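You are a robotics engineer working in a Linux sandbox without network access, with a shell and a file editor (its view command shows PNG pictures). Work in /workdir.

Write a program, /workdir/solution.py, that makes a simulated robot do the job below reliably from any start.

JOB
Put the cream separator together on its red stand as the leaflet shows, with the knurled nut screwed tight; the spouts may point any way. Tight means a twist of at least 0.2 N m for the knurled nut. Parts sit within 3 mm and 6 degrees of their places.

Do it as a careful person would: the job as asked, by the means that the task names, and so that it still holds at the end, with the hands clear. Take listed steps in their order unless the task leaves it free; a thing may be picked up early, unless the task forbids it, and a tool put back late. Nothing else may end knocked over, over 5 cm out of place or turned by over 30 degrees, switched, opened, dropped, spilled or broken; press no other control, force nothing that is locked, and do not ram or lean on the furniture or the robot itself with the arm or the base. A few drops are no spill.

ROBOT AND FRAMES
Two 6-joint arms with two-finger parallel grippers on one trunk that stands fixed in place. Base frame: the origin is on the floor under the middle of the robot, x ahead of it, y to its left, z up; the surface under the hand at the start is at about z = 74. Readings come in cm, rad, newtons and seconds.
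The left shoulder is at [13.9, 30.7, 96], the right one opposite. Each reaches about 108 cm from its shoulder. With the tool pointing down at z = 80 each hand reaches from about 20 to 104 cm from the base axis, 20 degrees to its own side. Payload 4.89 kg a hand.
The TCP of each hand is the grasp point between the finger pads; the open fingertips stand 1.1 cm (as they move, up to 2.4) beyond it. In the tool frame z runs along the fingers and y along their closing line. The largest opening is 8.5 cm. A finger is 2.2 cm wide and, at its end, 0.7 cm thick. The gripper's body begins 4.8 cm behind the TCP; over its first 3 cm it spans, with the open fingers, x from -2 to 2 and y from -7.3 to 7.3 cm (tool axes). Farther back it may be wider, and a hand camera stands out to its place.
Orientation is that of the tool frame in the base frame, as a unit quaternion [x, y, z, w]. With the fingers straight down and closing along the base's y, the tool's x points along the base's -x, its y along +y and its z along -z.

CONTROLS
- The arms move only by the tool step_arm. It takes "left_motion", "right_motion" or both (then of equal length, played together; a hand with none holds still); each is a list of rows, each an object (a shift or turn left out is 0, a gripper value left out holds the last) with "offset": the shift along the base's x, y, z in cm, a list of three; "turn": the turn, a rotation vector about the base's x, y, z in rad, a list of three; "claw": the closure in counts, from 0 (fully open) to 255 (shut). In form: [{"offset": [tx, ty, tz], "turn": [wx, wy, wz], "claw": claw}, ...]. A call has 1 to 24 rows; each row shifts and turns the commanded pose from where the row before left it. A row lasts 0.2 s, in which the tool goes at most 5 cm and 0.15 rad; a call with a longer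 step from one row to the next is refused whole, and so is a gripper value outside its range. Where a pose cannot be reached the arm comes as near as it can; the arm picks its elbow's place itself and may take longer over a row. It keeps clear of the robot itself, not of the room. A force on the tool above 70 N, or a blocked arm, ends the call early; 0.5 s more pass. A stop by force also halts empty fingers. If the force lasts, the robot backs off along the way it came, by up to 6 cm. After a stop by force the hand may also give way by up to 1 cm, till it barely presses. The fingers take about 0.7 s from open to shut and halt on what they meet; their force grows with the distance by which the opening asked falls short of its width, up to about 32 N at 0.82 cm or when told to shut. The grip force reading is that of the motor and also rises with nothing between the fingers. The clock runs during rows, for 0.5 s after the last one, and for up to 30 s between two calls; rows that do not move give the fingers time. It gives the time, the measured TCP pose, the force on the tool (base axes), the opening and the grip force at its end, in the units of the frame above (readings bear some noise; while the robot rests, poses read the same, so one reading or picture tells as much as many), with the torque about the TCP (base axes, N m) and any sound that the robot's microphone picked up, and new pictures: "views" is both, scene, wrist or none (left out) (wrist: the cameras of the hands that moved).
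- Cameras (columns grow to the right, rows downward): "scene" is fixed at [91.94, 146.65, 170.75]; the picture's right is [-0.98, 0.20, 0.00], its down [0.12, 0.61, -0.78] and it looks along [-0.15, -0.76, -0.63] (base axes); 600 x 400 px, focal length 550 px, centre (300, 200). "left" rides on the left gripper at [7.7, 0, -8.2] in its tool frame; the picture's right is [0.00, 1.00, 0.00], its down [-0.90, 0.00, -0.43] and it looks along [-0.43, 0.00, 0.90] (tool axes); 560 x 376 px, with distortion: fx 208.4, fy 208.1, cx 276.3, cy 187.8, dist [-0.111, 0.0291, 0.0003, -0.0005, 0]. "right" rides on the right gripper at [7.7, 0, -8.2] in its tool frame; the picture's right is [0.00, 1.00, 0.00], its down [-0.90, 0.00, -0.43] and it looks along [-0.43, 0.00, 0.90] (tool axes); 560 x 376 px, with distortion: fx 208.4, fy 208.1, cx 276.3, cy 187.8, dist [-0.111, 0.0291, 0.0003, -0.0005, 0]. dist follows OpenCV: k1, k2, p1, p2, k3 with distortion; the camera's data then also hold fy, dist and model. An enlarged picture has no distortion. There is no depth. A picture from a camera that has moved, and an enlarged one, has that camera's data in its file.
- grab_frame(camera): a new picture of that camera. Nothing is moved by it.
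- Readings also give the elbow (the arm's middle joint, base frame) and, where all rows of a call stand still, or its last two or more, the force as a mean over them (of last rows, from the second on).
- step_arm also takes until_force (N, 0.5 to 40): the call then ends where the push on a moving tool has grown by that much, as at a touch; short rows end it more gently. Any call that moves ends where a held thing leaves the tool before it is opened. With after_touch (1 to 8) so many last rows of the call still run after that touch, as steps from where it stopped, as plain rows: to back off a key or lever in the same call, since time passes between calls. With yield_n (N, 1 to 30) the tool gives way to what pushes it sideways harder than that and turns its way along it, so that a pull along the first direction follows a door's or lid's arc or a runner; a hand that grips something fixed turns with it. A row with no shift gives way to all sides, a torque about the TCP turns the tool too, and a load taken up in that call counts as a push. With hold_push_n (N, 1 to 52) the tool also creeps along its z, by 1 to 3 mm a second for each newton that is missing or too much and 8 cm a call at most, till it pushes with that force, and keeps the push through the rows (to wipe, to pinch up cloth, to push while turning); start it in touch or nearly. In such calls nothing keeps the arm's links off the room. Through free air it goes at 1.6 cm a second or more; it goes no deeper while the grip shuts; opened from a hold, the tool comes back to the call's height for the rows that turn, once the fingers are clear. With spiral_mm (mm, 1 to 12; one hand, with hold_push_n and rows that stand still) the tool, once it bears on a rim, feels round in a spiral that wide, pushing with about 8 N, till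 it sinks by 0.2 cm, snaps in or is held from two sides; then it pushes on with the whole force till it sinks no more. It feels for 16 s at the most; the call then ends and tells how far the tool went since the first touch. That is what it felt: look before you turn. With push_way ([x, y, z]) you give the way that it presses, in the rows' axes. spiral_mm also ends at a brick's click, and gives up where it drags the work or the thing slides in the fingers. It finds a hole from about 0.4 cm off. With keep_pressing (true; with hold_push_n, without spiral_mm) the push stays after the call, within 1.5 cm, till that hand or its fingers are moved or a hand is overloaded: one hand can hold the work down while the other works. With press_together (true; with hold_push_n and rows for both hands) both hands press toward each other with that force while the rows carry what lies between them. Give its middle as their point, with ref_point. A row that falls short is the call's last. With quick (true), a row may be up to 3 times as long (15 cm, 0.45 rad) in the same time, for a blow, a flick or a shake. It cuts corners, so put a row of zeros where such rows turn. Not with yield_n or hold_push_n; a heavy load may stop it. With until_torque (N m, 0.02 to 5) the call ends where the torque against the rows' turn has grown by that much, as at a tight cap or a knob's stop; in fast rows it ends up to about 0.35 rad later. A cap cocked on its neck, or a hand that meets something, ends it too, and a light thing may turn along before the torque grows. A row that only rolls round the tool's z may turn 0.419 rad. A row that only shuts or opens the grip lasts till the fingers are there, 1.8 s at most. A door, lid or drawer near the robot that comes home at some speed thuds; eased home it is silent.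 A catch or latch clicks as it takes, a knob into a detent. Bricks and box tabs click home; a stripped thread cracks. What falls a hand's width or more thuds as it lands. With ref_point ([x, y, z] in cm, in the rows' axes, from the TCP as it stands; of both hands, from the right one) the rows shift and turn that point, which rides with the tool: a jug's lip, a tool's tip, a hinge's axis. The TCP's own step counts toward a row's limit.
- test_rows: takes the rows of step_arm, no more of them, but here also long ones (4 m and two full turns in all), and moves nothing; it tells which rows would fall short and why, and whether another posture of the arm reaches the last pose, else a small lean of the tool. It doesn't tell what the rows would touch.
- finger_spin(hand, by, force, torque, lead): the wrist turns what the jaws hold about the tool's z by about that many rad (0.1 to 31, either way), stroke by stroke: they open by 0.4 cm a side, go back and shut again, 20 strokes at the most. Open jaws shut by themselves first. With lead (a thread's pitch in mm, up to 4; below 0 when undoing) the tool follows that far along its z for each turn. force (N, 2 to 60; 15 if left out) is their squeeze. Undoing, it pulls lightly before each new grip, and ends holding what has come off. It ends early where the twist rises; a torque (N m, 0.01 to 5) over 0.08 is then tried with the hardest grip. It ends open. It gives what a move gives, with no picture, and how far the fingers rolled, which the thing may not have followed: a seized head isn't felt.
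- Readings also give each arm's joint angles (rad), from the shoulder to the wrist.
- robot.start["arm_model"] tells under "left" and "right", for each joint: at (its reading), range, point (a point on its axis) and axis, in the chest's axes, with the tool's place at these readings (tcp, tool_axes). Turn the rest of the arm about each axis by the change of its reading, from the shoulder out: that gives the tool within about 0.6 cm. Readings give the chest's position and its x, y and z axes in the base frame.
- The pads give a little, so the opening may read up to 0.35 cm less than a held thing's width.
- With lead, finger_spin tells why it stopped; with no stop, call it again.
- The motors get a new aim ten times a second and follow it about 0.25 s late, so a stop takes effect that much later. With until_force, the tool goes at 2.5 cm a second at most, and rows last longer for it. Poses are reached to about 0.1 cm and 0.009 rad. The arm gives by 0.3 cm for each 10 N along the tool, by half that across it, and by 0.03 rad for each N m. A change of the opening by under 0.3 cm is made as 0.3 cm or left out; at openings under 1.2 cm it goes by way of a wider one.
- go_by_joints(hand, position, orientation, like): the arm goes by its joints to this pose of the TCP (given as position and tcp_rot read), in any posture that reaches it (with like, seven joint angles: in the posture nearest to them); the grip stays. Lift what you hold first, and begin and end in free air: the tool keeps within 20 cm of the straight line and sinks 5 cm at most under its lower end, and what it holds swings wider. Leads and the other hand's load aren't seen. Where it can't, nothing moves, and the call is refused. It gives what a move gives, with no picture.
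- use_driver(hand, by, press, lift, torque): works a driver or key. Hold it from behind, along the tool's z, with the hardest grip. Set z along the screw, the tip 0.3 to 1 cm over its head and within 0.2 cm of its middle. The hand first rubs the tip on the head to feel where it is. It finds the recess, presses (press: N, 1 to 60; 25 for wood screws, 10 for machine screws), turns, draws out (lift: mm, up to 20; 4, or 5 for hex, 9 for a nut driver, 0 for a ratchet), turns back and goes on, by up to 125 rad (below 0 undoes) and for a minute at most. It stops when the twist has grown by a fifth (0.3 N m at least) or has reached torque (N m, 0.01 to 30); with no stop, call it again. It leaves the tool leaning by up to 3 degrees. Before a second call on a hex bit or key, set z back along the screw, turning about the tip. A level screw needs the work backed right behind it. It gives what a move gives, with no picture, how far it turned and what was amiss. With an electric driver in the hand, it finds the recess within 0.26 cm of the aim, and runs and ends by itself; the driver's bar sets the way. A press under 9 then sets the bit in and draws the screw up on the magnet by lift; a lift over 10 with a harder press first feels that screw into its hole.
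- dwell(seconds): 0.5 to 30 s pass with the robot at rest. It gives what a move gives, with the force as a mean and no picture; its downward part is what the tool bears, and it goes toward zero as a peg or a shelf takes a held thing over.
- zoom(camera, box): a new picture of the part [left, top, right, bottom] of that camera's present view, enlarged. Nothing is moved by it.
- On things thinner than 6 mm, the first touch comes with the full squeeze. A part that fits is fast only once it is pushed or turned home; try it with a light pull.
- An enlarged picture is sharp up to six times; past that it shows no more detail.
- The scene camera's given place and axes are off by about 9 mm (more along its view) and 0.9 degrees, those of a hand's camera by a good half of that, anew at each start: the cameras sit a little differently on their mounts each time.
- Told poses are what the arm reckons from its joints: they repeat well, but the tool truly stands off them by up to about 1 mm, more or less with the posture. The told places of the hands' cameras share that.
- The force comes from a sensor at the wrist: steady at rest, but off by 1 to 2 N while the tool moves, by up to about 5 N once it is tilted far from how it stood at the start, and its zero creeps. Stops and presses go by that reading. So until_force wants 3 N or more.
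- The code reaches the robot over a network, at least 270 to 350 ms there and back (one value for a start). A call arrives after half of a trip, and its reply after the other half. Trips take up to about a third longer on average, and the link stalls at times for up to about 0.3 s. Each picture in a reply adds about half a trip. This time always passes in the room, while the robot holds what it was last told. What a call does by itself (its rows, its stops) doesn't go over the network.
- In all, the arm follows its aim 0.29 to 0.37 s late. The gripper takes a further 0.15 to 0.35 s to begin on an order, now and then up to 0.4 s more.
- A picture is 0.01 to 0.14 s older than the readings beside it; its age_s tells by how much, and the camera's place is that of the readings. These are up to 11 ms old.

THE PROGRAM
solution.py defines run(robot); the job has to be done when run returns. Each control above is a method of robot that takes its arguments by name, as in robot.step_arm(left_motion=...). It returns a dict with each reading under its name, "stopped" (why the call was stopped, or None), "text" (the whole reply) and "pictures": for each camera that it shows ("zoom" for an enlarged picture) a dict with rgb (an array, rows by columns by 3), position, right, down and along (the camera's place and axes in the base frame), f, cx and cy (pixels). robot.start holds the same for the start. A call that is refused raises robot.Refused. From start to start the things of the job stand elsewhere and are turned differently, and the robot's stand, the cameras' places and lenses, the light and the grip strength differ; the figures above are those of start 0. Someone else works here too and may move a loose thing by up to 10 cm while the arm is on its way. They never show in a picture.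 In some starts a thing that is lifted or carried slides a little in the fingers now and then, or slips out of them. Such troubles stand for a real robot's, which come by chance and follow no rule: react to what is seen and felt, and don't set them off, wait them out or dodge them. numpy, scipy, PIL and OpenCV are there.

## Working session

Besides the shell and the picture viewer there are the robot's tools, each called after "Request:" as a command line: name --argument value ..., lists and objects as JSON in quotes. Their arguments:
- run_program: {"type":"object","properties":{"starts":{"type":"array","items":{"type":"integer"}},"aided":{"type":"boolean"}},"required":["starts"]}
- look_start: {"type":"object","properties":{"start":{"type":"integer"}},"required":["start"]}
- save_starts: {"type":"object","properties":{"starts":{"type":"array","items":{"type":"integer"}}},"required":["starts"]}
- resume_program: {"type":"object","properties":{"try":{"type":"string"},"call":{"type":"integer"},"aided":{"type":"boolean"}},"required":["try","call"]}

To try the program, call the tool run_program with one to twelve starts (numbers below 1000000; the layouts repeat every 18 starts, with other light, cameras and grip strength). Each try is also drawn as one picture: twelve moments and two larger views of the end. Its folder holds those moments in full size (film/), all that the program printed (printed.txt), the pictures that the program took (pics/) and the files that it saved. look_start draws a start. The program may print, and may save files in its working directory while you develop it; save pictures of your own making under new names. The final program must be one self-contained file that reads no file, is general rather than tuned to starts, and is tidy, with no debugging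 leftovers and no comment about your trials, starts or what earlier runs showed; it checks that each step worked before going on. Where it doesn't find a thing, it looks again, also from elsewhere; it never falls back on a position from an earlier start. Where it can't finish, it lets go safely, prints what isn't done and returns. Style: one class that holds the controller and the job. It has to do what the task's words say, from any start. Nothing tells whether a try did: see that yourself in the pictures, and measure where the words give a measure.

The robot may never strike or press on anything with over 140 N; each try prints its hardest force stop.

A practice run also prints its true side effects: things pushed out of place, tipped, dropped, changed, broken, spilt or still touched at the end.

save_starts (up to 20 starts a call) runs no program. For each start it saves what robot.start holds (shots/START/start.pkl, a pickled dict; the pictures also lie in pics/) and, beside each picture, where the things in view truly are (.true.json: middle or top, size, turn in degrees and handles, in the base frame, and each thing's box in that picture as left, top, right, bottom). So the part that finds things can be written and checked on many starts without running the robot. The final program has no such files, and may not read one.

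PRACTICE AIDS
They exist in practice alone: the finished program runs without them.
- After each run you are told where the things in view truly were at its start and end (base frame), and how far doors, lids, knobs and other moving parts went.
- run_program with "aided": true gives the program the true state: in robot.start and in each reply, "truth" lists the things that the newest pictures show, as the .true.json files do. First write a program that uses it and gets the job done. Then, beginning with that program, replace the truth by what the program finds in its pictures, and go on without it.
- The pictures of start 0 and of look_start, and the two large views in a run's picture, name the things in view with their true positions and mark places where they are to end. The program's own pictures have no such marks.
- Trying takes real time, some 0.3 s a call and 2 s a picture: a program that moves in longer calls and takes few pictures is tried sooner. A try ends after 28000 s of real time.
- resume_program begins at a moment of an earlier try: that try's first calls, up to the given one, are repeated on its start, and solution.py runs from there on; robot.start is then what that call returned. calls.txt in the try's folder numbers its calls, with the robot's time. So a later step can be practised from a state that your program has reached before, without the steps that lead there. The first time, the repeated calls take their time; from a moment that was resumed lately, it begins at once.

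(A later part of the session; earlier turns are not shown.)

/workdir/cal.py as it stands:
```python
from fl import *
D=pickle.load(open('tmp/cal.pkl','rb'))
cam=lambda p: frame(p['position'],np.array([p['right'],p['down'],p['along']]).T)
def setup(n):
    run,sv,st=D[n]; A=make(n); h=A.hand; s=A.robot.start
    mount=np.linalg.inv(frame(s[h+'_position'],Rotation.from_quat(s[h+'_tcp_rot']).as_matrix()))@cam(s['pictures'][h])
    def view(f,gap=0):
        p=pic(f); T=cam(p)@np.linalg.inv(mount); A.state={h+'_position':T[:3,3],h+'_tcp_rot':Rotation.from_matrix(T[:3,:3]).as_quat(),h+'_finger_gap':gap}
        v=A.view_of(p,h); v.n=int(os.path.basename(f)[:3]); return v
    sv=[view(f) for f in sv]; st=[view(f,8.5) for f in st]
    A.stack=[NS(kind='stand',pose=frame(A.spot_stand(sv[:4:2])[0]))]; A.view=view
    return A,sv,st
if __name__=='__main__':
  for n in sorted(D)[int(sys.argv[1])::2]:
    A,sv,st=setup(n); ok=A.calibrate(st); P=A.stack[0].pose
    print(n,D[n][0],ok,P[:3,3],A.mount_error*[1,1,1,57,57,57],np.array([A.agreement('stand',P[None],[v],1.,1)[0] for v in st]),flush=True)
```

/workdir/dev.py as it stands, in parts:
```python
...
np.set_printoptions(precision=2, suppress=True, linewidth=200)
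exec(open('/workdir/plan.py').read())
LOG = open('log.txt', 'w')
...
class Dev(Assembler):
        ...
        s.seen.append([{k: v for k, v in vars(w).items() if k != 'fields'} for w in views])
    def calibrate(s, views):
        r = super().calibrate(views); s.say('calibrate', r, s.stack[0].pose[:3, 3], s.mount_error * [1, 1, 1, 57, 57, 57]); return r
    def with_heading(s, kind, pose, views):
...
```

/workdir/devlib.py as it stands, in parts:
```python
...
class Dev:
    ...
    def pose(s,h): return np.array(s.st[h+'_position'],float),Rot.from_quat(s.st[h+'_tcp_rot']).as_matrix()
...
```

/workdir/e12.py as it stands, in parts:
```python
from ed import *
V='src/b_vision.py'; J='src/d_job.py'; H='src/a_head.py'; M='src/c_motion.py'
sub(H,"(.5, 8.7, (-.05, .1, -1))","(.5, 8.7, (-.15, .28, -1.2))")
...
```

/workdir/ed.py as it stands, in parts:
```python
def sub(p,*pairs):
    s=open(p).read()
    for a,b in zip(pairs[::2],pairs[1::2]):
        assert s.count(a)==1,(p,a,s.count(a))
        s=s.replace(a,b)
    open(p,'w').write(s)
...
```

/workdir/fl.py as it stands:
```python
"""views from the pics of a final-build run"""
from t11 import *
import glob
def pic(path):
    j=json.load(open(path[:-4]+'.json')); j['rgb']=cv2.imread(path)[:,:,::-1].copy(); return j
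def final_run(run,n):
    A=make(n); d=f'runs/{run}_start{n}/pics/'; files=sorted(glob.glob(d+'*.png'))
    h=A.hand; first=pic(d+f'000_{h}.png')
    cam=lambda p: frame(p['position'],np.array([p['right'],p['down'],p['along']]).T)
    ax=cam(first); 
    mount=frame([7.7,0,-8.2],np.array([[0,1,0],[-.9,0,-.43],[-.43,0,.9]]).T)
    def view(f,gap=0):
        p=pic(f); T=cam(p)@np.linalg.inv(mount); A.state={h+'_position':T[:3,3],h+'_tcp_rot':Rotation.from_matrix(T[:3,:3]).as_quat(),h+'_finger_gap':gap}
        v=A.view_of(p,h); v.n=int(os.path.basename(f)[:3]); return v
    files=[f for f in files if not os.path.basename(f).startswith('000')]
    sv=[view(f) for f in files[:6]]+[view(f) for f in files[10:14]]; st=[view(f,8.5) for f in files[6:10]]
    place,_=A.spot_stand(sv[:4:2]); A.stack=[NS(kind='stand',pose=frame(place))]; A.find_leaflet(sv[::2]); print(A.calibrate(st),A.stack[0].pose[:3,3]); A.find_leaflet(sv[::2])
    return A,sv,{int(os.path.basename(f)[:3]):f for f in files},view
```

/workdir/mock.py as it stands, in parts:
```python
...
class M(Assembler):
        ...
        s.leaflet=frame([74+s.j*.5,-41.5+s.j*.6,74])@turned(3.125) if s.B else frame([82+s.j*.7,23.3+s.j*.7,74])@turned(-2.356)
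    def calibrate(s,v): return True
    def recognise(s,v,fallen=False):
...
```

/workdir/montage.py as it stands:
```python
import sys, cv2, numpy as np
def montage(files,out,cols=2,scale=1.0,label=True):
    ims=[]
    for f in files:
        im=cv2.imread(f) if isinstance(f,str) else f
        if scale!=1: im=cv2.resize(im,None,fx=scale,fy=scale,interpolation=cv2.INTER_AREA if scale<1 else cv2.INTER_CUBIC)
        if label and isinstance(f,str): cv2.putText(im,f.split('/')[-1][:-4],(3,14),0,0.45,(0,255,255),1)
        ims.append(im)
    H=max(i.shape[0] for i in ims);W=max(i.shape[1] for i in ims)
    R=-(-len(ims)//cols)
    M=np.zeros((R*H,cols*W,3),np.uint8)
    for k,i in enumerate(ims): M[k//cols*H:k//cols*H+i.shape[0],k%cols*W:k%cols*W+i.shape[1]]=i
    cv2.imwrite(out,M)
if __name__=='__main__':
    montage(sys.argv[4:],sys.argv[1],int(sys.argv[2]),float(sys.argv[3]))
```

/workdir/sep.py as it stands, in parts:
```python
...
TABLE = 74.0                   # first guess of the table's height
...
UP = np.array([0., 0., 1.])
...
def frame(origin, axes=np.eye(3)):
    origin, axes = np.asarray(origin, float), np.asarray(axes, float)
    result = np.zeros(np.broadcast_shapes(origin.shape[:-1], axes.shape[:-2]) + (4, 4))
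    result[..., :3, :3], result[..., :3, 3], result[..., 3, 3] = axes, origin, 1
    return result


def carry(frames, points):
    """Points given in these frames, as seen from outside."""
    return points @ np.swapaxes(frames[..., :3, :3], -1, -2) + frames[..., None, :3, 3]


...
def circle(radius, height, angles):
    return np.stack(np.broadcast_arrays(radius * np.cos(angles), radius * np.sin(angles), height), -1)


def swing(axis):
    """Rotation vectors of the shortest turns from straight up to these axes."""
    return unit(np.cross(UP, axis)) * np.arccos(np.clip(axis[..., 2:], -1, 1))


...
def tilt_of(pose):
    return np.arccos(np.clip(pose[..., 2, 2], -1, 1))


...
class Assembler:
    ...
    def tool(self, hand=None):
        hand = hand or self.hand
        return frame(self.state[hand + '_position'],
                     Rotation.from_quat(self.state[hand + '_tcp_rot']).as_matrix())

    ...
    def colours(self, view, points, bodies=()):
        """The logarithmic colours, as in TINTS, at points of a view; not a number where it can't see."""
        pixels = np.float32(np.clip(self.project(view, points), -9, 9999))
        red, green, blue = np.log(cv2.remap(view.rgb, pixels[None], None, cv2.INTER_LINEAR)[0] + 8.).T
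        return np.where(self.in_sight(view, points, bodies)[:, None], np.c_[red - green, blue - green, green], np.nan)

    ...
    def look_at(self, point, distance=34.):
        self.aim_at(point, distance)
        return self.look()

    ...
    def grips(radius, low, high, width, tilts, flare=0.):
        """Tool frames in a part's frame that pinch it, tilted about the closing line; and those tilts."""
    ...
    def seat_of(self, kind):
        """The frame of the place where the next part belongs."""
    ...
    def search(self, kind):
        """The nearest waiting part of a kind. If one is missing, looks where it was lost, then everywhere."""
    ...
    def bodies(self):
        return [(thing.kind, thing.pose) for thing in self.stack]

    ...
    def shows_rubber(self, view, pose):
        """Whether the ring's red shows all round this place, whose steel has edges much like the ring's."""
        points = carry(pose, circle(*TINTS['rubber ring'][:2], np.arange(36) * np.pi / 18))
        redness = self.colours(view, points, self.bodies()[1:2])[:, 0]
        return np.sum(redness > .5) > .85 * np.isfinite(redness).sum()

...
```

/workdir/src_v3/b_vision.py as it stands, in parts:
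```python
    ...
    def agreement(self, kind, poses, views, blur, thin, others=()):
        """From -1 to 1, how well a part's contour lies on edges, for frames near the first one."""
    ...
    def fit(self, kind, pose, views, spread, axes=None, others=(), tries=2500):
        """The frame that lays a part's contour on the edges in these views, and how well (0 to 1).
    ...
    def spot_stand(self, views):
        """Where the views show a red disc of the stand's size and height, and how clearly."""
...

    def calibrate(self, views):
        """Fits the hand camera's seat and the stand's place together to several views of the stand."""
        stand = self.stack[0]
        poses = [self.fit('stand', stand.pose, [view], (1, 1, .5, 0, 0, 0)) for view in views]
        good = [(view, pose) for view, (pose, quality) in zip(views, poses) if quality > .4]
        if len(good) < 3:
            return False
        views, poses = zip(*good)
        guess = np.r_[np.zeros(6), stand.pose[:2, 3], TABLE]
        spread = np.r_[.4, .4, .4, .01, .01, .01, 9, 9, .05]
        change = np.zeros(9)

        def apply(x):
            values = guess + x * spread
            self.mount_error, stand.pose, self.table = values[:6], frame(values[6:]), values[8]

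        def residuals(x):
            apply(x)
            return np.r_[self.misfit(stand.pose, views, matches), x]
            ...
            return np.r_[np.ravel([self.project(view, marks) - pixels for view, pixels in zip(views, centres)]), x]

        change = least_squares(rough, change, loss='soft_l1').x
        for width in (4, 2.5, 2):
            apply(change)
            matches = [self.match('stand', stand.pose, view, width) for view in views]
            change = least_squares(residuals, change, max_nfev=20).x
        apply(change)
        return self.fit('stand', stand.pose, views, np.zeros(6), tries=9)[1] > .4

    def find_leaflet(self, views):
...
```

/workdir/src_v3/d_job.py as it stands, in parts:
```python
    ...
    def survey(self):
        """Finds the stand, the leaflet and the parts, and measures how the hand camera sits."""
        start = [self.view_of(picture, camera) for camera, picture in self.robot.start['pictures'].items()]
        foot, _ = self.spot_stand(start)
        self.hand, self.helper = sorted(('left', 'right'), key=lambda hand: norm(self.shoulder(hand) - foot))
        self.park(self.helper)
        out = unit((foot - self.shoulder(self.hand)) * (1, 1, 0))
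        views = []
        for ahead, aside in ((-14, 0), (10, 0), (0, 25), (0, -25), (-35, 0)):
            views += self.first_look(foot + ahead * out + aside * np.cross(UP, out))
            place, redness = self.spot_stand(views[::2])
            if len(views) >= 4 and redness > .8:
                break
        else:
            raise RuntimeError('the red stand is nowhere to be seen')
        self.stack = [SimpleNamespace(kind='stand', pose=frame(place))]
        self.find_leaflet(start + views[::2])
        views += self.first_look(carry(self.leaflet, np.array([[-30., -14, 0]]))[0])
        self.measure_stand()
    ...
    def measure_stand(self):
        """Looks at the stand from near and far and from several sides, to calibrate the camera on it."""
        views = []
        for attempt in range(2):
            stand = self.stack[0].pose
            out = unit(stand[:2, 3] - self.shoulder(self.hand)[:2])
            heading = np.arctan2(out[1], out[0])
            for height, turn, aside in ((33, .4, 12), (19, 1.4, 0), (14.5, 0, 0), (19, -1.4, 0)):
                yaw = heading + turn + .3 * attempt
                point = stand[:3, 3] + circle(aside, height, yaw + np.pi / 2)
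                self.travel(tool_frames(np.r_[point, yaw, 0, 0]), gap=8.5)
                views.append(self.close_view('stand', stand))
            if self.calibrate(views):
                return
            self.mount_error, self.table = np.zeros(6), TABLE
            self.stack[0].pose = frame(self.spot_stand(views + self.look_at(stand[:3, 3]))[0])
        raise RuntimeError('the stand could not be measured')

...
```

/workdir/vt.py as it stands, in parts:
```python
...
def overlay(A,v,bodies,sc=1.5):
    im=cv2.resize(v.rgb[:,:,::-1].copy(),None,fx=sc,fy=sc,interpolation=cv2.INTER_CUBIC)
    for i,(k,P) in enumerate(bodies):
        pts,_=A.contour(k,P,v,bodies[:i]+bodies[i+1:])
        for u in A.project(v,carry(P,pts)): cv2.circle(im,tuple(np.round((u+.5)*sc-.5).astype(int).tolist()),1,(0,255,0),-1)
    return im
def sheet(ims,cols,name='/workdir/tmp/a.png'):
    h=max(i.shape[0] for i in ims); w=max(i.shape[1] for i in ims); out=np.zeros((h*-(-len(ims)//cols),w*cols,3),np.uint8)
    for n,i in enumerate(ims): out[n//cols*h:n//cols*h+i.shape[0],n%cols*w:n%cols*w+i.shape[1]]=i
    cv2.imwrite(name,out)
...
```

```bash
cd /workdir && cat > tmp/e.py <<'E'
import sys; sys.path.insert(0,'/workdir')
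from ed import *
sub('src/b_vision.py',
'''    def calibrate(self, views):
        """Fits the hand camera's seat and the stand's place together to several views of the stand."""
        stand = self.stack[0]
        poses = [self.fit('stand', stand.pose, [view], (1, 1, .5, 0, 0, 0)) for view in views]
        good = [(view, pose) for view, (pose, quality) in zip(views, poses) if quality > .4]
        if len(good) < 3:
            return False
        views, poses = zip(*good)
        guess = np.r_[np.zeros(6), stand.pose[:2, 3], TABLE]
        spread = np.r_[.4, .4, .4, .01, .01, .01, 9, 9, .05]
''','''    def calibrate(self, views, foot):
        """Fits the hand camera's seat and the stand's place together to several views of the stand.

        Tells how well the worst of the views that it used agrees with the result.
        """
        stand, self.mount_error = self.stack[0], np.zeros(6)
        fits = [self.fit('stand', frame(foot), [view], (1, 1, 1, 0, 0, 0), tries=9000) for view in views]
        good = [(view, pose) for view, (pose, quality) in zip(views, fits) if quality > .55]
        if len(good) < 4:
            return 0
        views = [view for view, _ in good]
        guess = np.r_[np.zeros(6), foot[:2], TABLE]
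        spread = np.r_[.4, .4, .7, .01, .01, .01, 9, 9, .05]
''',
"""        return self.fit('stand', stand.pose, views, np.zeros(6), tries=9)[1] > .4
""","""        return min(self.agreement('stand', stand.pose[None], [view], 1., 1)[0] for view in views)
""")
sub('src/d_job.py',
"""        views = []
        for attempt in range(2):
            stand = self.stack[0].pose
""","""        views, stand = [], self.stack[0].pose
        for attempt, wanted in enumerate((.77, .7, .6)):
""",
"""            if self.calibrate(views):
                return
            self.mount_error, self.table = np.zeros(6), TABLE
            self.stack[0].pose = frame(self.spot_stand(views + self.look_at(stand[:3, 3]))[0])
""","""            if any(self.calibrate(views, stand[:3, 3]) > wanted for _ in range(3)):
                return
            self.mount_error, self.table = np.zeros(6), TABLE
            stand = self.stack[0].pose = frame(self.spot_stand(views + self.look_at(stand[:3, 3]))[0])
""")
sub('dev.py',"def calibrate(s, views):\n        r = super().calibrate(views)","def calibrate(s, views, foot):\n        r = super().calibrate(views, foot)")
sub('mock.py',"def calibrate(s,v): return True","def calibrate(s,v,f): return 1")
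sub('fl.py',"A.calibrate(st)","A.calibrate(st,place)")
E
python3 tmp/e.py; cat > t55.py <<'E'
from cal import *
for n in sorted(D)[int(sys.argv[1])::2]:
    A,sv,st=setup(n); foot=A.stack[0].pose[:3,3].copy(); R=[]; t=time.process_time()
    for k in range(12 if n in (126,117,1,116) else 3):
        q=A.calibrate(st,foot); R.append(np.r_[q,A.stack[0].pose[:3,3],A.mount_error*[1,1,1,57,57,57]])
    R=np.array(R); print(n,R[:,0],R[0,1:],'ptp',np.ptp(R,axis=0)[1:].max().round(3),'cpu %.1f'%((time.process_time()-t)/len(R)),flush=True)
E
(python3 t55.py 0 > tmp/o1.txt 2>&1 &); python3 t55.py 1 > tmp/o2.txt 2>&1; sleep 15; sort -n tmp/o1.txt tmp/o2.txt
```

```text
0 [0.9 0.9 0.9] [69.67 32.93 74.   -0.06 -0.17 -0.35 -0.1   0.34 -0.09] ptp 0.001 cpu 1.2
1 [0.87 0.87 0.87 0.87 0.87 0.87 0.87 0.87 0.87 0.87 0.87 0.87] [69.56 32.86 74.01  0.11 -0.17  1.36 -0.07  0.43 -0.12] ptp 0.006 cpu 1.1
2 [0.88 0.88 0.88] [69.64 32.95 74.01 -0.05 -0.29  0.77  0.04  0.02 -0.17] ptp 0.005 cpu 1.1
3 [0.88 0.88 0.88] [ 72.52 -26.2   74.     0.42  -0.24   0.22  -0.     0.19  -0.39] ptp 0.012 cpu 1.1
4 [0.89 0.89 0.89] [ 72.56 -25.92  74.    -0.23  -0.19  -1.04   0.06   0.18   0.08] ptp 0.003 cpu 1.1
5 [0.86 0.85 0.86] [69.72 32.86 74.    0.1   0.29 -0.5  -0.38 -0.18  0.65] ptp 0.003 cpu 1.1
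6 [0.89 0.89 0.88] [69.71 32.99 74.   -0.05 -0.27  0.35  0.52  0.08 -0.74] ptp 0.004 cpu 1.1
7 [0.87 0.87 0.87] [ 72.57 -26.    74.     0.5    0.32  -0.06   0.89  -0.05  -0.47] ptp 0.004 cpu 1.2
8 [0.89 0.89 0.89] [69.72 32.86 74.    0.19  0.38  0.06  0.32 -0.06  0.47] ptp 0.003 cpu 1.1
9 [0.9 0.9 0.9] [69.6  32.96 74.   -0.19  0.12  0.26  0.18 -0.21 -0.45] ptp 0.004 cpu 1.1
10 [0.88 0.88 0.88] [69.6  32.89 73.99  0.63  0.44 -0.82  0.01  0.63 -0.17] ptp 0.003 cpu 1.1
11 [0.86 0.86 0.86] [69.55 32.93 74.   -0.09 -0.31  0.35  0.56  0.34 -0.06] ptp 0.003 cpu 1.1
12 [0.91 0.91 0.91] [69.69 32.9  74.   -0.21  0.35 -0.24 -0.31  0.05  0.04] ptp 0.004 cpu 1.1
13 [0.89 0.89 0.89] [69.72 32.98 74.01  0.2  -0.72  0.23 -0.74  0.    0.06] ptp 0.006 cpu 1.2
14 [0.9 0.9 0.9] [69.7  32.99 74.    0.41 -0.2   0.03 -0.18 -0.32 -0.35] ptp 0.003 cpu 1.1
15 [0.88 0.88 0.88] [69.61 32.97 74.   -0.47 -0.19  0.4   0.08 -0.58  0.08] ptp 0.002 cpu 1.2
16 [0.86 0.86 0.86] [69.56 32.95 74.   -0.58  0.47  0.22 -0.19 -0.18  0.24] ptp 0.004 cpu 1.1
17 [0.87 0.87 0.87] [69.66 32.9  74.    0.2   0.31  0.59 -0.08 -0.8  -0.41] ptp 0.006 cpu 1.2
108 [0.89 0.89 0.89] [69.66 32.84 74.    0.33  0.05 -0.31 -0.47  0.04 -0.08] ptp 0.005 cpu 1.2
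109 [0.9 0.9 0.9] [69.68 32.87 74.    0.16 -0.18  0.01  0.33  0.05 -0.38] ptp 0.005 cpu 1.1
110 [0.87 0.87 0.87] [69.54 32.92 74.01  0.14 -0.61  0.2  -0.49 -0.1  -0.72] ptp 0.006 cpu 1.1
111 [0.86 0.86 0.86] [ 72.56 -25.89  74.     0.89   0.18  -0.14   0.46  -0.27  -0.81] ptp 0.004 cpu 1.2
112 [0.84 0.84 0.84] [ 72.59 -26.07  74.    -0.05  -0.07  -0.78   0.18   0.21  -0.02] ptp 0.002 cpu 1.1
113 [0.86 0.86 0.86] [69.64 32.81 74.   -0.06 -0.24 -0.24  0.1   0.12 -0.72] ptp 0.003 cpu 1.1
114 [0.89 0.89 0.89] [69.61 32.79 74.   -0.09 -0.27 -0.51 -0.21  0.19 -0.32] ptp 0.004 cpu 1.1
115 [0.88 0.88 0.88] [ 72.34 -25.97  74.     0.19  -0.1   -0.33  -0.2   -0.38   0.45] ptp 0.003 cpu 1.1
116 [0.88 0.88 0.88 0.88 0.88 0.88 0.88 0.88 0.88 0.88 0.88 0.88] [69.61 32.81 74.    0.34  0.46  1.21  0.27  0.49 -0.35] ptp 0.006 cpu 1.1
117 [0.87 0.87 0.87 0.87 0.87 0.87 0.87 0.87 0.87 0.87 0.87 0.87] [69.75 32.89 73.99 -0.19  0.2  -1.6   0.34 -0.02  0.19] ptp 0.005 cpu 1.1
118 [0.88 0.88 0.88] [69.59 32.89 74.    0.14  0.33  0.86  0.18 -0.17  0.15] ptp 0.002 cpu 1.1
119 [0.87 0.87 0.87] [69.56 32.91 74.01 -0.36 -0.23  0.98  0.43  0.27  0.13] ptp 0.002 cpu 1.2
120 [0.89 0.89 0.89] [69.76 32.89 74.    0.41 -0.36  0.23 -0.46 -0.55  0.31] ptp 0.003 cpu 1.2
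121 [0.87 0.87 0.87] [69.72 32.79 74.    0.28  0.44 -0.6   0.22 -0.18 -0.38] ptp 0.003 cpu 1.1
122 [0.9 0.9 0.9] [69.53 32.88 74.   -0.07 -0.11  0.19  0.23 -0.39 -0.55] ptp 0.009 cpu 1.2
123 [0.86 0.86 0.86] [69.66 32.75 74.    0.53 -0.37  0.25  0.34 -0.54  0.57] ptp 0.003 cpu 1.2
124 [0.9 0.9 0.9] [69.74 32.9  73.99  0.05  0.72 -0.3   0.   -0.55 -0.32] ptp 0.005 cpu 1.2
125 [0.89 0.89 0.89] [69.69 32.81 73.99  0.05  0.1   0.08  0.13 -0.46 -0.02] ptp 0.008 cpu 1.1
126 [0.87 0.87 0.87 0.87 0.87 0.87 0.87 0.87 0.87 0.87 0.87 0.87] [69.76 32.9  74.01  0.28 -0.45  1.46  0.07  0.15 -0.61] ptp 0.009 cpu 1.1
127 [0.88 0.88 0.88] [69.72 32.81 74.01 -0.55  0.26  1.    0.45 -0.12 -0.43] ptp 0.004 cpu 1.1
128 [0.89 0.89 0.89] [69.67 32.79 74.   -0.76  0.38  0.89  0.61 -0.13  0.37] ptp 0.006 cpu 1.1
129 [0.84 0.84 0.84] [ 72.49 -25.9   74.    -0.03  -0.02   0.4    0.37  -0.21  -0.21] ptp 0.004 cpu 1.1
130 [0.84 0.84 0.84] [ 72.57 -26.07  74.    -0.18  -0.13   0.03   0.42   0.03   0.16] ptp 0.006 cpu 1.1
131 [0.9 0.9 0.9] [69.65 32.98 74.   -0.13  0.   -0.67  0.28 -0.48  0.43] ptp 0.002 cpu 1.1
```

```bash
cd /workdir && ls runs/032_start123/pics/*.png | xargs -n1 basename | tr '\n' ' '; echo; ls runs/032_start129/pics/*.png | xargs -n1 basename | tr '\n' ' '
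```

```text
000_left.png 000_right.png 000_scene.png 004_left.png 005_zoom.png 007_left.png 008_zoom.png 011_left.png 012_zoom.png 014_zoom.png 017_zoom.png 019_zoom.png 022_zoom.png 024_left.png 025_zoom.png 028_left.png 029_zoom.png 032_zoom.png 040_zoom.png 046_zoom.png 049_zoom.png 057_zoom.png 064_zoom.png 066_zoom.png 072_zoom.png 078_zoom.png 084_zoom.png 090_zoom.png 096_zoom.png 102_zoom.png 108_zoom.png 114_zoom.png 120_zoom.png 126_zoom.png 
000_left.png 000_right.png 000_scene.png 004_right.png 005_zoom.png 007_right.png 008_zoom.png 011_right.png 012_zoom.png 014_zoom.png 017_zoom.png 019_zoom.png 022_zoom.png 024_right.png 026_zoom.png 028_right.png 029_zoom.png 032_zoom.png 040_zoom.png 046_zoom.png 049_zoom.png 058_zoom.png 064_zoom.png 071_zoom.png 077_zoom.png 083_zoom.png 089_zoom.png 095_zoom.png 101_zoom.png 107_zoom.png 113_zoom.png 120_zoom.png 
```

```bash
cd /workdir && python3 montage.py tmp/a.png 3 1 runs/032_start123/pics/{049,057,064,066,072,126}_zoom.png runs/032_start129/pics/{049,058,064,071,077,120}_zoom.png; sed -n 36,56p runs/032_start129/calls.txt | tr '\n' ';'
```

```text
36 71.2 s step_arm;37 71.5 s zoom;38 75.3 s step_arm;39 75.6 s zoom;40 77.0 s step_arm;41 79.9 s step_arm;42 81.6 s step_arm;43 83.0 s step_arm;44 87.6 s step_arm;45 89.5 s step_arm;46 89.8 s zoom;47 91.3 s step_arm;48 97.8 s step_arm;49 99.8 s step_arm;50 101.7 s step_arm;51 102.0 s zoom;52 103.5 s step_arm;53 110.0 s step_arm;54 112.1 s step_arm;55 113.9 s step_arm;56 114.3 s zoom;
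```

View /workdir/tmp/a.png

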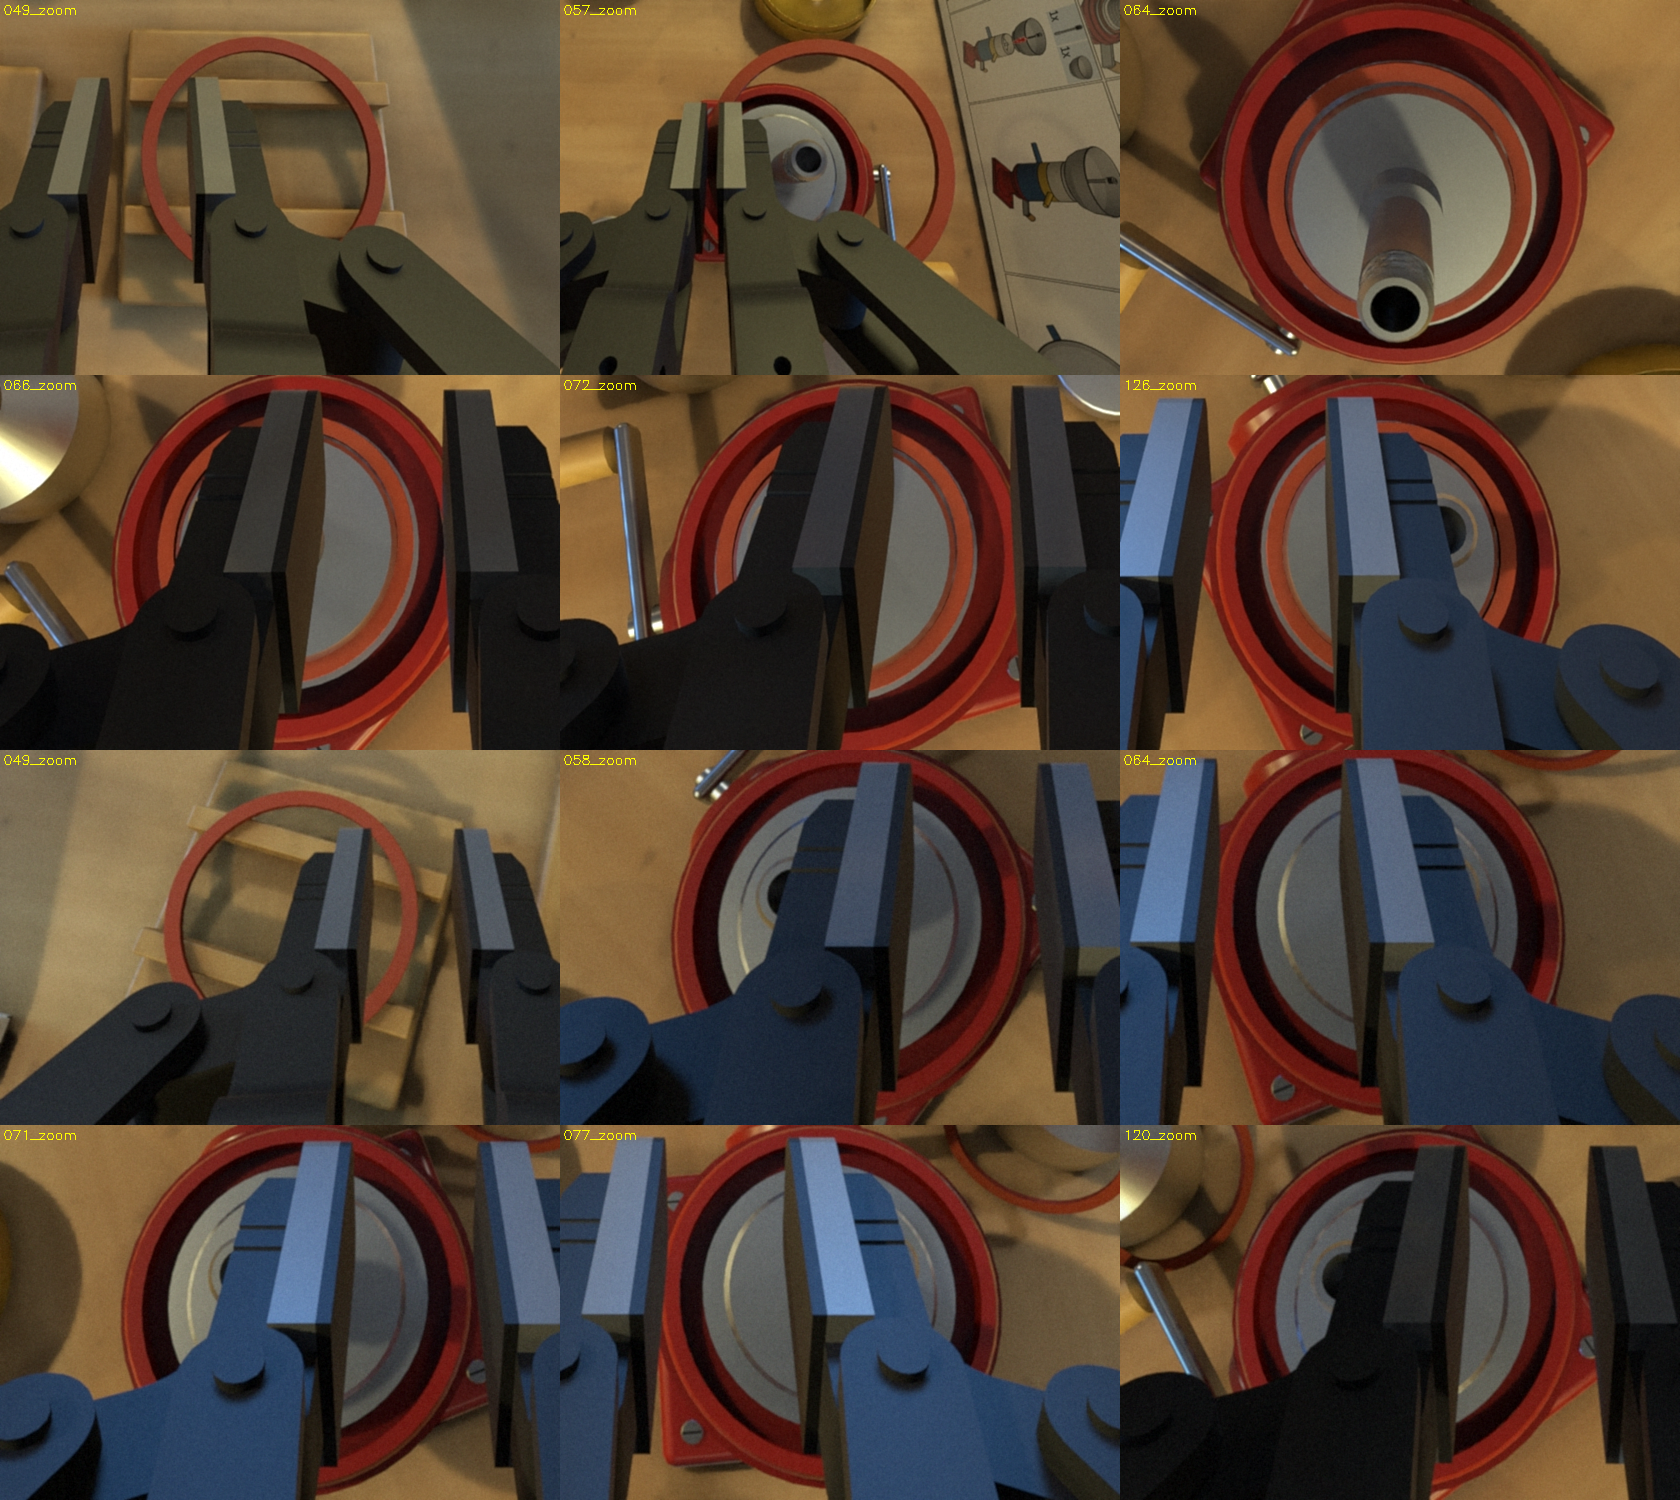

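```bash
cd /workdir && cat > t56.py <<'E'
from cal import *
def ring_case(n,run,nb,ni):
    A,sv,st=setup(n); A.calibrate(st,A.stack[0].pose[:3,3]); f=lambda k:glob.glob(f'runs/{run}_start{n}/pics/{k:03d}_*.png')[0]
    v=A.view(f(nb),4.5); E=frame(A.seat_of('bowl bottom')[:3,3]); P,q=A.fit('bowl bottom',E,[v],(.12,.12,.15,.02,.02,0)); print('bottom',P[:3,3],q,np.degrees(tilt_of(P)))
    A.stack.append(NS(kind='bowl bottom',pose=P)); E=A.seat_of('rubber ring'); v=A.view(f(ni),0); print('seat',E[:3,3])
    for k in range(4):
        R,q=A.fit('rubber ring',E,[v],(.12,.12,.15,.02,.02,0),others=A.bodies()[1:2]); print((R-E)[:3,3],q,np.degrees(tilt_of(R)),A.shows_rubber(v,E),A.shows_rubber(v,R))
    for X in (E,R): print(A.colours(v,carry(X,circle(3.57,.3,np.arange(36)*np.pi/18)),A.bodies()[1:2])[:,0])
    sheet([overlay(A,v,[('rubber ring',R)],2)],1)
ring_case(123,'032',46,64)
E
python3 t56.py
```

```text
bottom [69.73 32.74 82.47] 0.72570737006511 0.3333889842083991
seat [69.7  32.78 82.95]
[ 0.   -0.05 -0.22] 0.902050862438961 1.1459741101364331 True True
[ 0.   -0.05 -0.22] 0.9023665561118709 1.1966215603228307 True True
[ 0.   -0.05 -0.22] 0.9021184683482735 1.1706178281704804 True True
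[ 0.   -0.05 -0.22] 0.9019799584133965 1.1969321338490233 True True
[ nan 0.72 0.73 0.7  0.7  0.72 0.73 0.73 0.74 0.76 0.74 0.74 0.76 0.77 0.7  0.75 0.73 0.73 0.75 0.79 0.76 0.77 0.82 0.81 0.83 0.79 0.81 0.8  0.79 0.76 0.78 0.75 0.77  nan  nan  nan]
[ nan 0.71 0.71 0.7  0.69 0.74 0.72 0.74 0.75 0.75 0.74 0.74 0.78 0.76 0.74 0.76 0.75 0.75 0.79 0.79 0.74 0.77 0.83 0.84 0.81 0.77 0.81 0.79 0.8  0.77 0.76 0.74 0.73  nan  nan  nan]
```

```bash
cd /workdir && python3 - <<'E'
import glob,re,numpy as np,collections
np.set_printoptions(precision=2,suppress=True,linewidth=200)
R=collections.defaultdict(list)
for f in glob.glob('runs/0[23]*_start*/log.txt'):
    if int(f[5:8])<20: continue
    for l in open(f):
        m=re.search(r'inspect (.*) (True|False) miss \[(.*)\]',l)
        if m: R[m[1]].append([m[2]=='True',*map(float,m[3].split())])
for k,v in R.items():
    v=np.array(v); g=v[v[:,0]>0]; xy=np.hypot(g[:,1],g[:,2])
    print(f'{k:16s}',len(g),'xy',np.percentile(xy,[50,90,100]),'z',np.percentile(g[:,3],[0,10,50,90,100]),'| fails',len(v)-len(g),v[v[:,0]==0][:5,1:].tolist())
E
ls runs/032_start122/pics/*.png | xargs -n1 basename | tail -22 | tr '\n' ' '; tail -52 runs/032_start122/calls.txt | tr '\n' ';'
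```

```text
bowl bottom      20 xy [0.05 0.08 0.08] z [-0.14 -0.11 -0.07 -0.03 -0.02] | fails 0 []
rubber ring      8 xy [0.09 0.12 0.13] z [-0.2  -0.2  -0.18 -0.13 -0.06] | fails 0 []
skimming disc    90 xy [0.05 0.09 0.14] z [-0.16 -0.15 -0.11 -0.08  0.13] | fails 0 []
necked disc      13 xy [0.04 0.08 0.11] z [-0.18 -0.17 -0.09 -0.07 -0.05] | fails 27 [[0.05, -0.01, -1.21], [0.08, -0.1, -1.19], [0.03, 0.01, -0.28], [0.06, -0.1, -1.18], [0.06, -0.02, -0.35]]
skim milk spout  36 xy [0.08 0.11 0.12] z [-0.13 -0.11 -0.08 -0.03  0.03] | fails 0 []
cream spout      35 xy [0.05 0.1  0.14] z [-0.14 -0.12 -0.1  -0.06 -0.04] | fails 1 [[0.35, -0.62, 0.13]]
float chamber    35 xy [0.04 0.09 0.13] z [-0.19 -0.18 -0.13 -0.09 -0.08] | fails 0 []
milk tank        34 xy [0.06 0.12 0.19] z [-0.16 -0.14 -0.06 -0.03  0.01] | fails 0 []
bowl hood        9 xy [0.06 0.16 0.34] z [-0.38 -0.38 -0.33 -0.25 -0.09] | fails 0 []
knurled nut      8 xy [0.15 0.3  0.38] z [0.38 0.39 0.72 0.78 0.8 ] | fails 2 [[0.81, 0.22, -5.26], [-0.03, -0.03, -0.18]]
float            31 xy [0.06 0.13 0.15] z [-0.19 -0.17 -0.07  0.17  0.22] | fails 0 []
tap plug         22 xy [0.08 0.17 0.22] z [-0.14 -0.12 -0.1  -0.08 -0.07] | fails 1 [[-0.02, -0.03, -0.06]]
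269_zoom.png 276_zoom.png 282_zoom.png 285_zoom.png 293_zoom.png 298_zoom.png 300_zoom.png 307_zoom.png 312_zoom.png 314_zoom.png 321_zoom.png 324_zoom.png 329_zoom.png 330_left.png 335_zoom.png 338_zoom.png 347_zoom.png 349_zoom.png 359_zoom.png 361_zoom.png 370_zoom.png 372_zoom.png 277 651.9 s zoom;278 653.5 s step_arm;279 655.1 s step_arm;280 655.4 s zoom;281 657.7 s step_arm;282 658.9 s step_arm;283 660.3 s step_arm;284 665.1 s step_arm;285 665.5 s zoom;286 666.1 s grab_frame;287 669.4 s step_arm;288 671.2 s step_arm;289 676.0 s step_arm;290 677.8 s step_arm;291 678.1 s zoom;292 680.2 s step_arm;293 680.5 s zoom;294 682.6 s step_arm;295 685.5 s step_arm;296 687.3 s step_arm;297 690.2 s step_arm;298 692.6 s step_arm;299 694.4 s step_arm;300 698.8 s step_arm;301 700.6 s step_arm;302 700.9 s zoom;303 703.0 s step_arm;304 703.3 s zoom;305 705.4 s step_arm;306 708.4 s step_arm;307 710.6 s step_arm;308 713.6 s step_arm;309 716.0 s step_arm;310 717.8 s step_arm;311 722.2 s step_arm;312 724.0 s step_arm;313 724.3 s zoom;314 726.4 s step_arm;315 726.8 s zoom;316 728.9 s step_arm;317 731.8 s step_arm;318 733.6 s step_arm;319 736.6 s step_arm;320 739.0 s step_arm;321 740.8 s step_arm;322 745.2 s step_arm;323 747.0 s step_arm;324 747.3 s zoom;325 749.4 s step_arm;326 749.7 s zoom;327 752.4 s step_arm;328 753.6 s step_arm;
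```

```bash
cd /workdir && python3 montage.py tmp/a.png 3 1 runs/032_start122/pics/{312,314,321,324,329}_zoom.png runs/032_start122/pics/330_left.png runs/032_start122/pics/{335,338,347,349,361,372}_zoom.png; grep -h -B3 "inspect float True" runs/0[23]*/log.txt | grep -E "fit float .*d \[.* 0\.[12][0-9]\]" | head
```

```text
 92   198    fit float q0.84 [69.76 32.71 92.73] d [ 0.   -0.04  0.17] tilt [ 0.2 -1.9] TRUE [69.7 32.9] [92.6, 95.4] tilt 0 yaw -118.0
116   269    fit float q0.82 [ 72.6  -26.18  92.76] d [0.01 0.01 0.21] tilt [-1.4 -1.5] TRUE [ 72.6 -25.9] [92.6, 95.4] tilt 0 yaw -147.0
 87   185    fit float q0.82 [69.72 32.78 92.72] d [-0.   -0.07  0.17] tilt [-1.6  0.2] TRUE [69.7 32.9] [92.6, 95.4] tilt 0 yaw -118.0
 87   174    fit float q0.78 [69.74 32.84 92.67] d [-0.   -0.    0.12] tilt [-0.6 -1.7] TRUE [69.7 32.9] [92.6, 95.4] tilt 0 yaw -118.0
 86   178    fit float q0.76 [69.55 32.98 92.66] d [-0.13  0.01  0.11] tilt [-0.3 -0.1] TRUE [69.6 32.9] [92.6, 95.4] tilt 0 yaw -146.0
 89   184    fit float q0.79 [69.66 32.98 92.69] d [0.05 0.03 0.15] tilt [ 0.8 -2.1] TRUE [69.6 33. ] [92.6, 95.4] tilt 0 yaw -126.0
115   279    fit float q0.75 [ 72.73 -25.88  92.67] d [ 0.1  -0.01  0.13] tilt [-0.6 -1.5] TRUE [ 72.7 -26. ] [92.6, 95.4] tilt 0 yaw 169.0
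 86   182    fit float q0.78 [69.79 32.89 92.77] d [ 0.   -0.02  0.22] tilt [ 0.1 -2. ] TRUE [69.7 32.9] [92.6, 95.4] tilt 0 yaw -118.0
```

View /workdir/tmp/a.png

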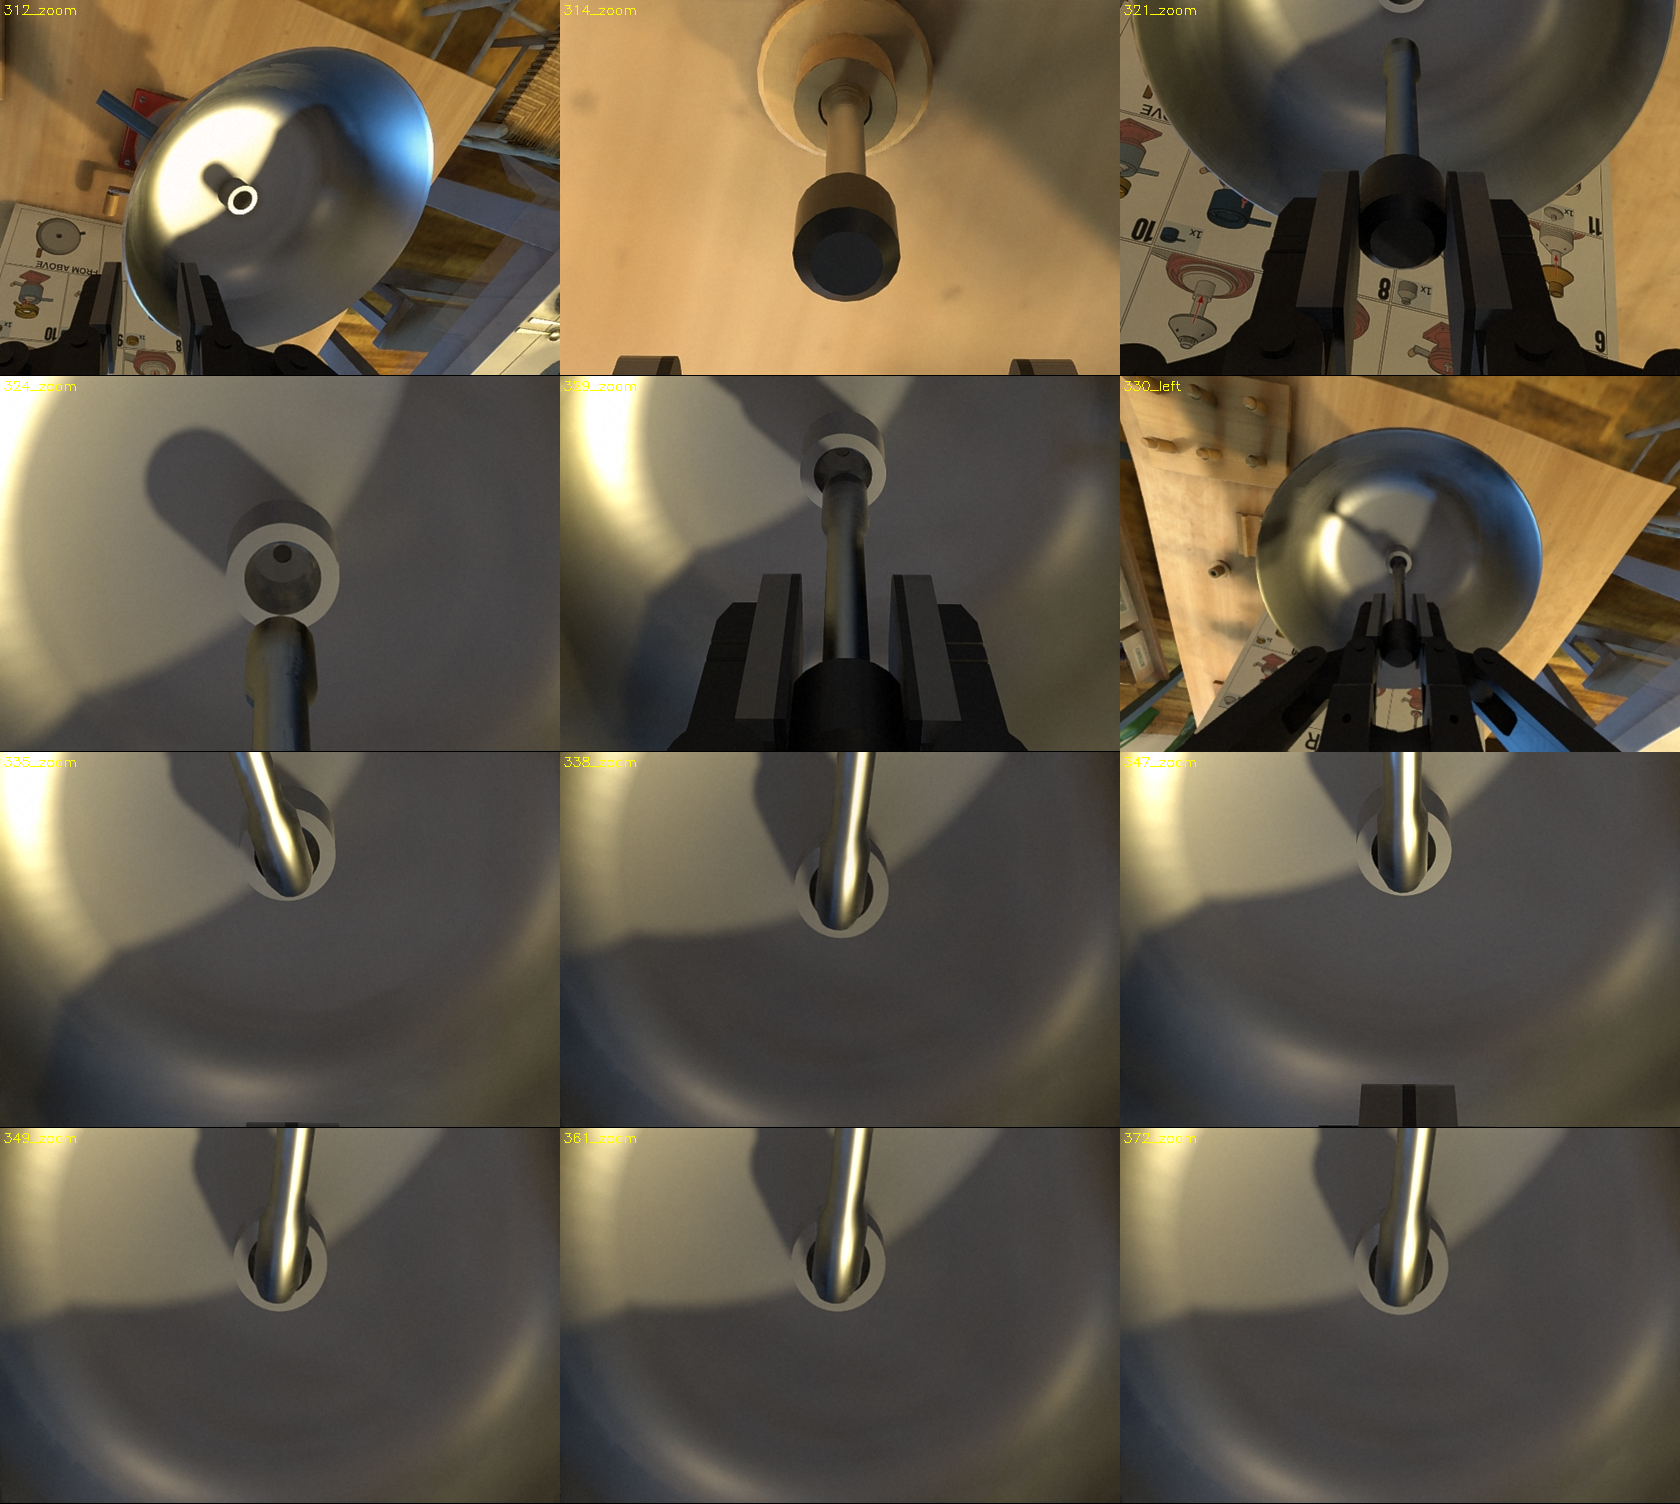

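```bash
cd /workdir && cat > t57.py <<'E'
from cal import *
n,run=122,'032'
A,sv,st=setup(n); A.calibrate(st,A.stack[0].pose[:3,3]); f=lambda k:glob.glob(f'runs/{run}_start{n}/pics/{k:03d}_*.png')[0]
S=A.stack[0].pose; ims=[]
v=A.view(f(312),2.4); P,q=A.fit('milk tank',frame(S[:3,3]+21.08*UP),[v],(.12,.12,.15,.02,.02,0)); print('tank',P[:3,3],q); A.stack.append(NS(kind='milk tank',pose=P)); goal=A.seat_of('tap plug'); print('goal',goal[:3,3])
grip=np.linalg.inv(A.grips(0,7.7,9.5,1.8,(0,))[0][0])
v=A.view(f(321),1.8); T=A.tool(); pinch=T@grip@frame([0,0,8.6]); print('tool',T[:3,3],T[:3,2])
P,q=A.fit('tap plug',T@grip,[v],(.25,.06,.1,.015,.05,.02),pinch); print('held',P[:3,3],(T@grip)[:3,3],q,np.degrees(swing(P[:3,2]))); ims.append(overlay(A,v,[('tap plug',P)])); grip=np.linalg.inv(T)@P
v=A.view(f(324),1.8); T=A.tool(); print('tool',T[:3,3],T[:3,2],T[:3,0],'foot',(T@grip)[:3,3])
foot,q=A.fit('plug foot',T@grip,[v],(.12,.12,0,0,0,0)); tube,q2=A.fit('tube',goal,[v],(.2,.2,0,0,0,0),others=[('tap plug',foot)]); print('foot',foot[:3,3],q,'tube',tube[:3,3],q2); ims.append(overlay(A,v,[('plug foot',foot),('tube',tube)])); grip=np.linalg.inv(T)@foot
v=A.view(f(329),1.8); T=A.tool(); w=A.view(f(330),1.8); print('tool',T[:3,3],T[:3,2],'foot',(T@grip)[:3,3]); ims.append(overlay(A,v,[('tap plug',T@grip),('tube',tube)]))
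P,q=A.fit('tap plug',T@grip@frame(1.5*UP),[v,w],(.3,.06,1,.015,.08,.02),T@grip@frame([0,0,8.6]),tries=20000); print(P[:3,3],q,np.degrees(swing(P[:3,2]))); ims.append(overlay(A,v,[('tap plug',P)]))
sheet(ims,2)
E
python3 t57.py
```

```text
tank [69.44 32.82 95.03] 0.9362530607723185
goal [69.43 32.8  96.3 ]
tool [ 69.34  32.88 115.53] [-0.  0. -1.]
held [ 69.51  32.76 105.35] [ 69.31  32.92 105.41] 0.6355222287376039 [-1.65 -2.9   0.  ]
tool [ 69.74  32.65 112.8 ] [-0.05  0.03 -1.  ] [-0.86  0.5   0.06] foot [ 69.4   32.78 102.62]
foot [ 69.11  32.92 102.62] 0.3367644878045557 tube [69.43 32.8  96.3 ] 0.7193715710354445
tool [ 70.07  32.57 105.96] [-0.05  0.03 -1.  ] foot [69.52 32.85 95.77]
[69.93 32.62 96.88] 0.5214648527675833 [ 0.23  0.49 -0.  ]
```

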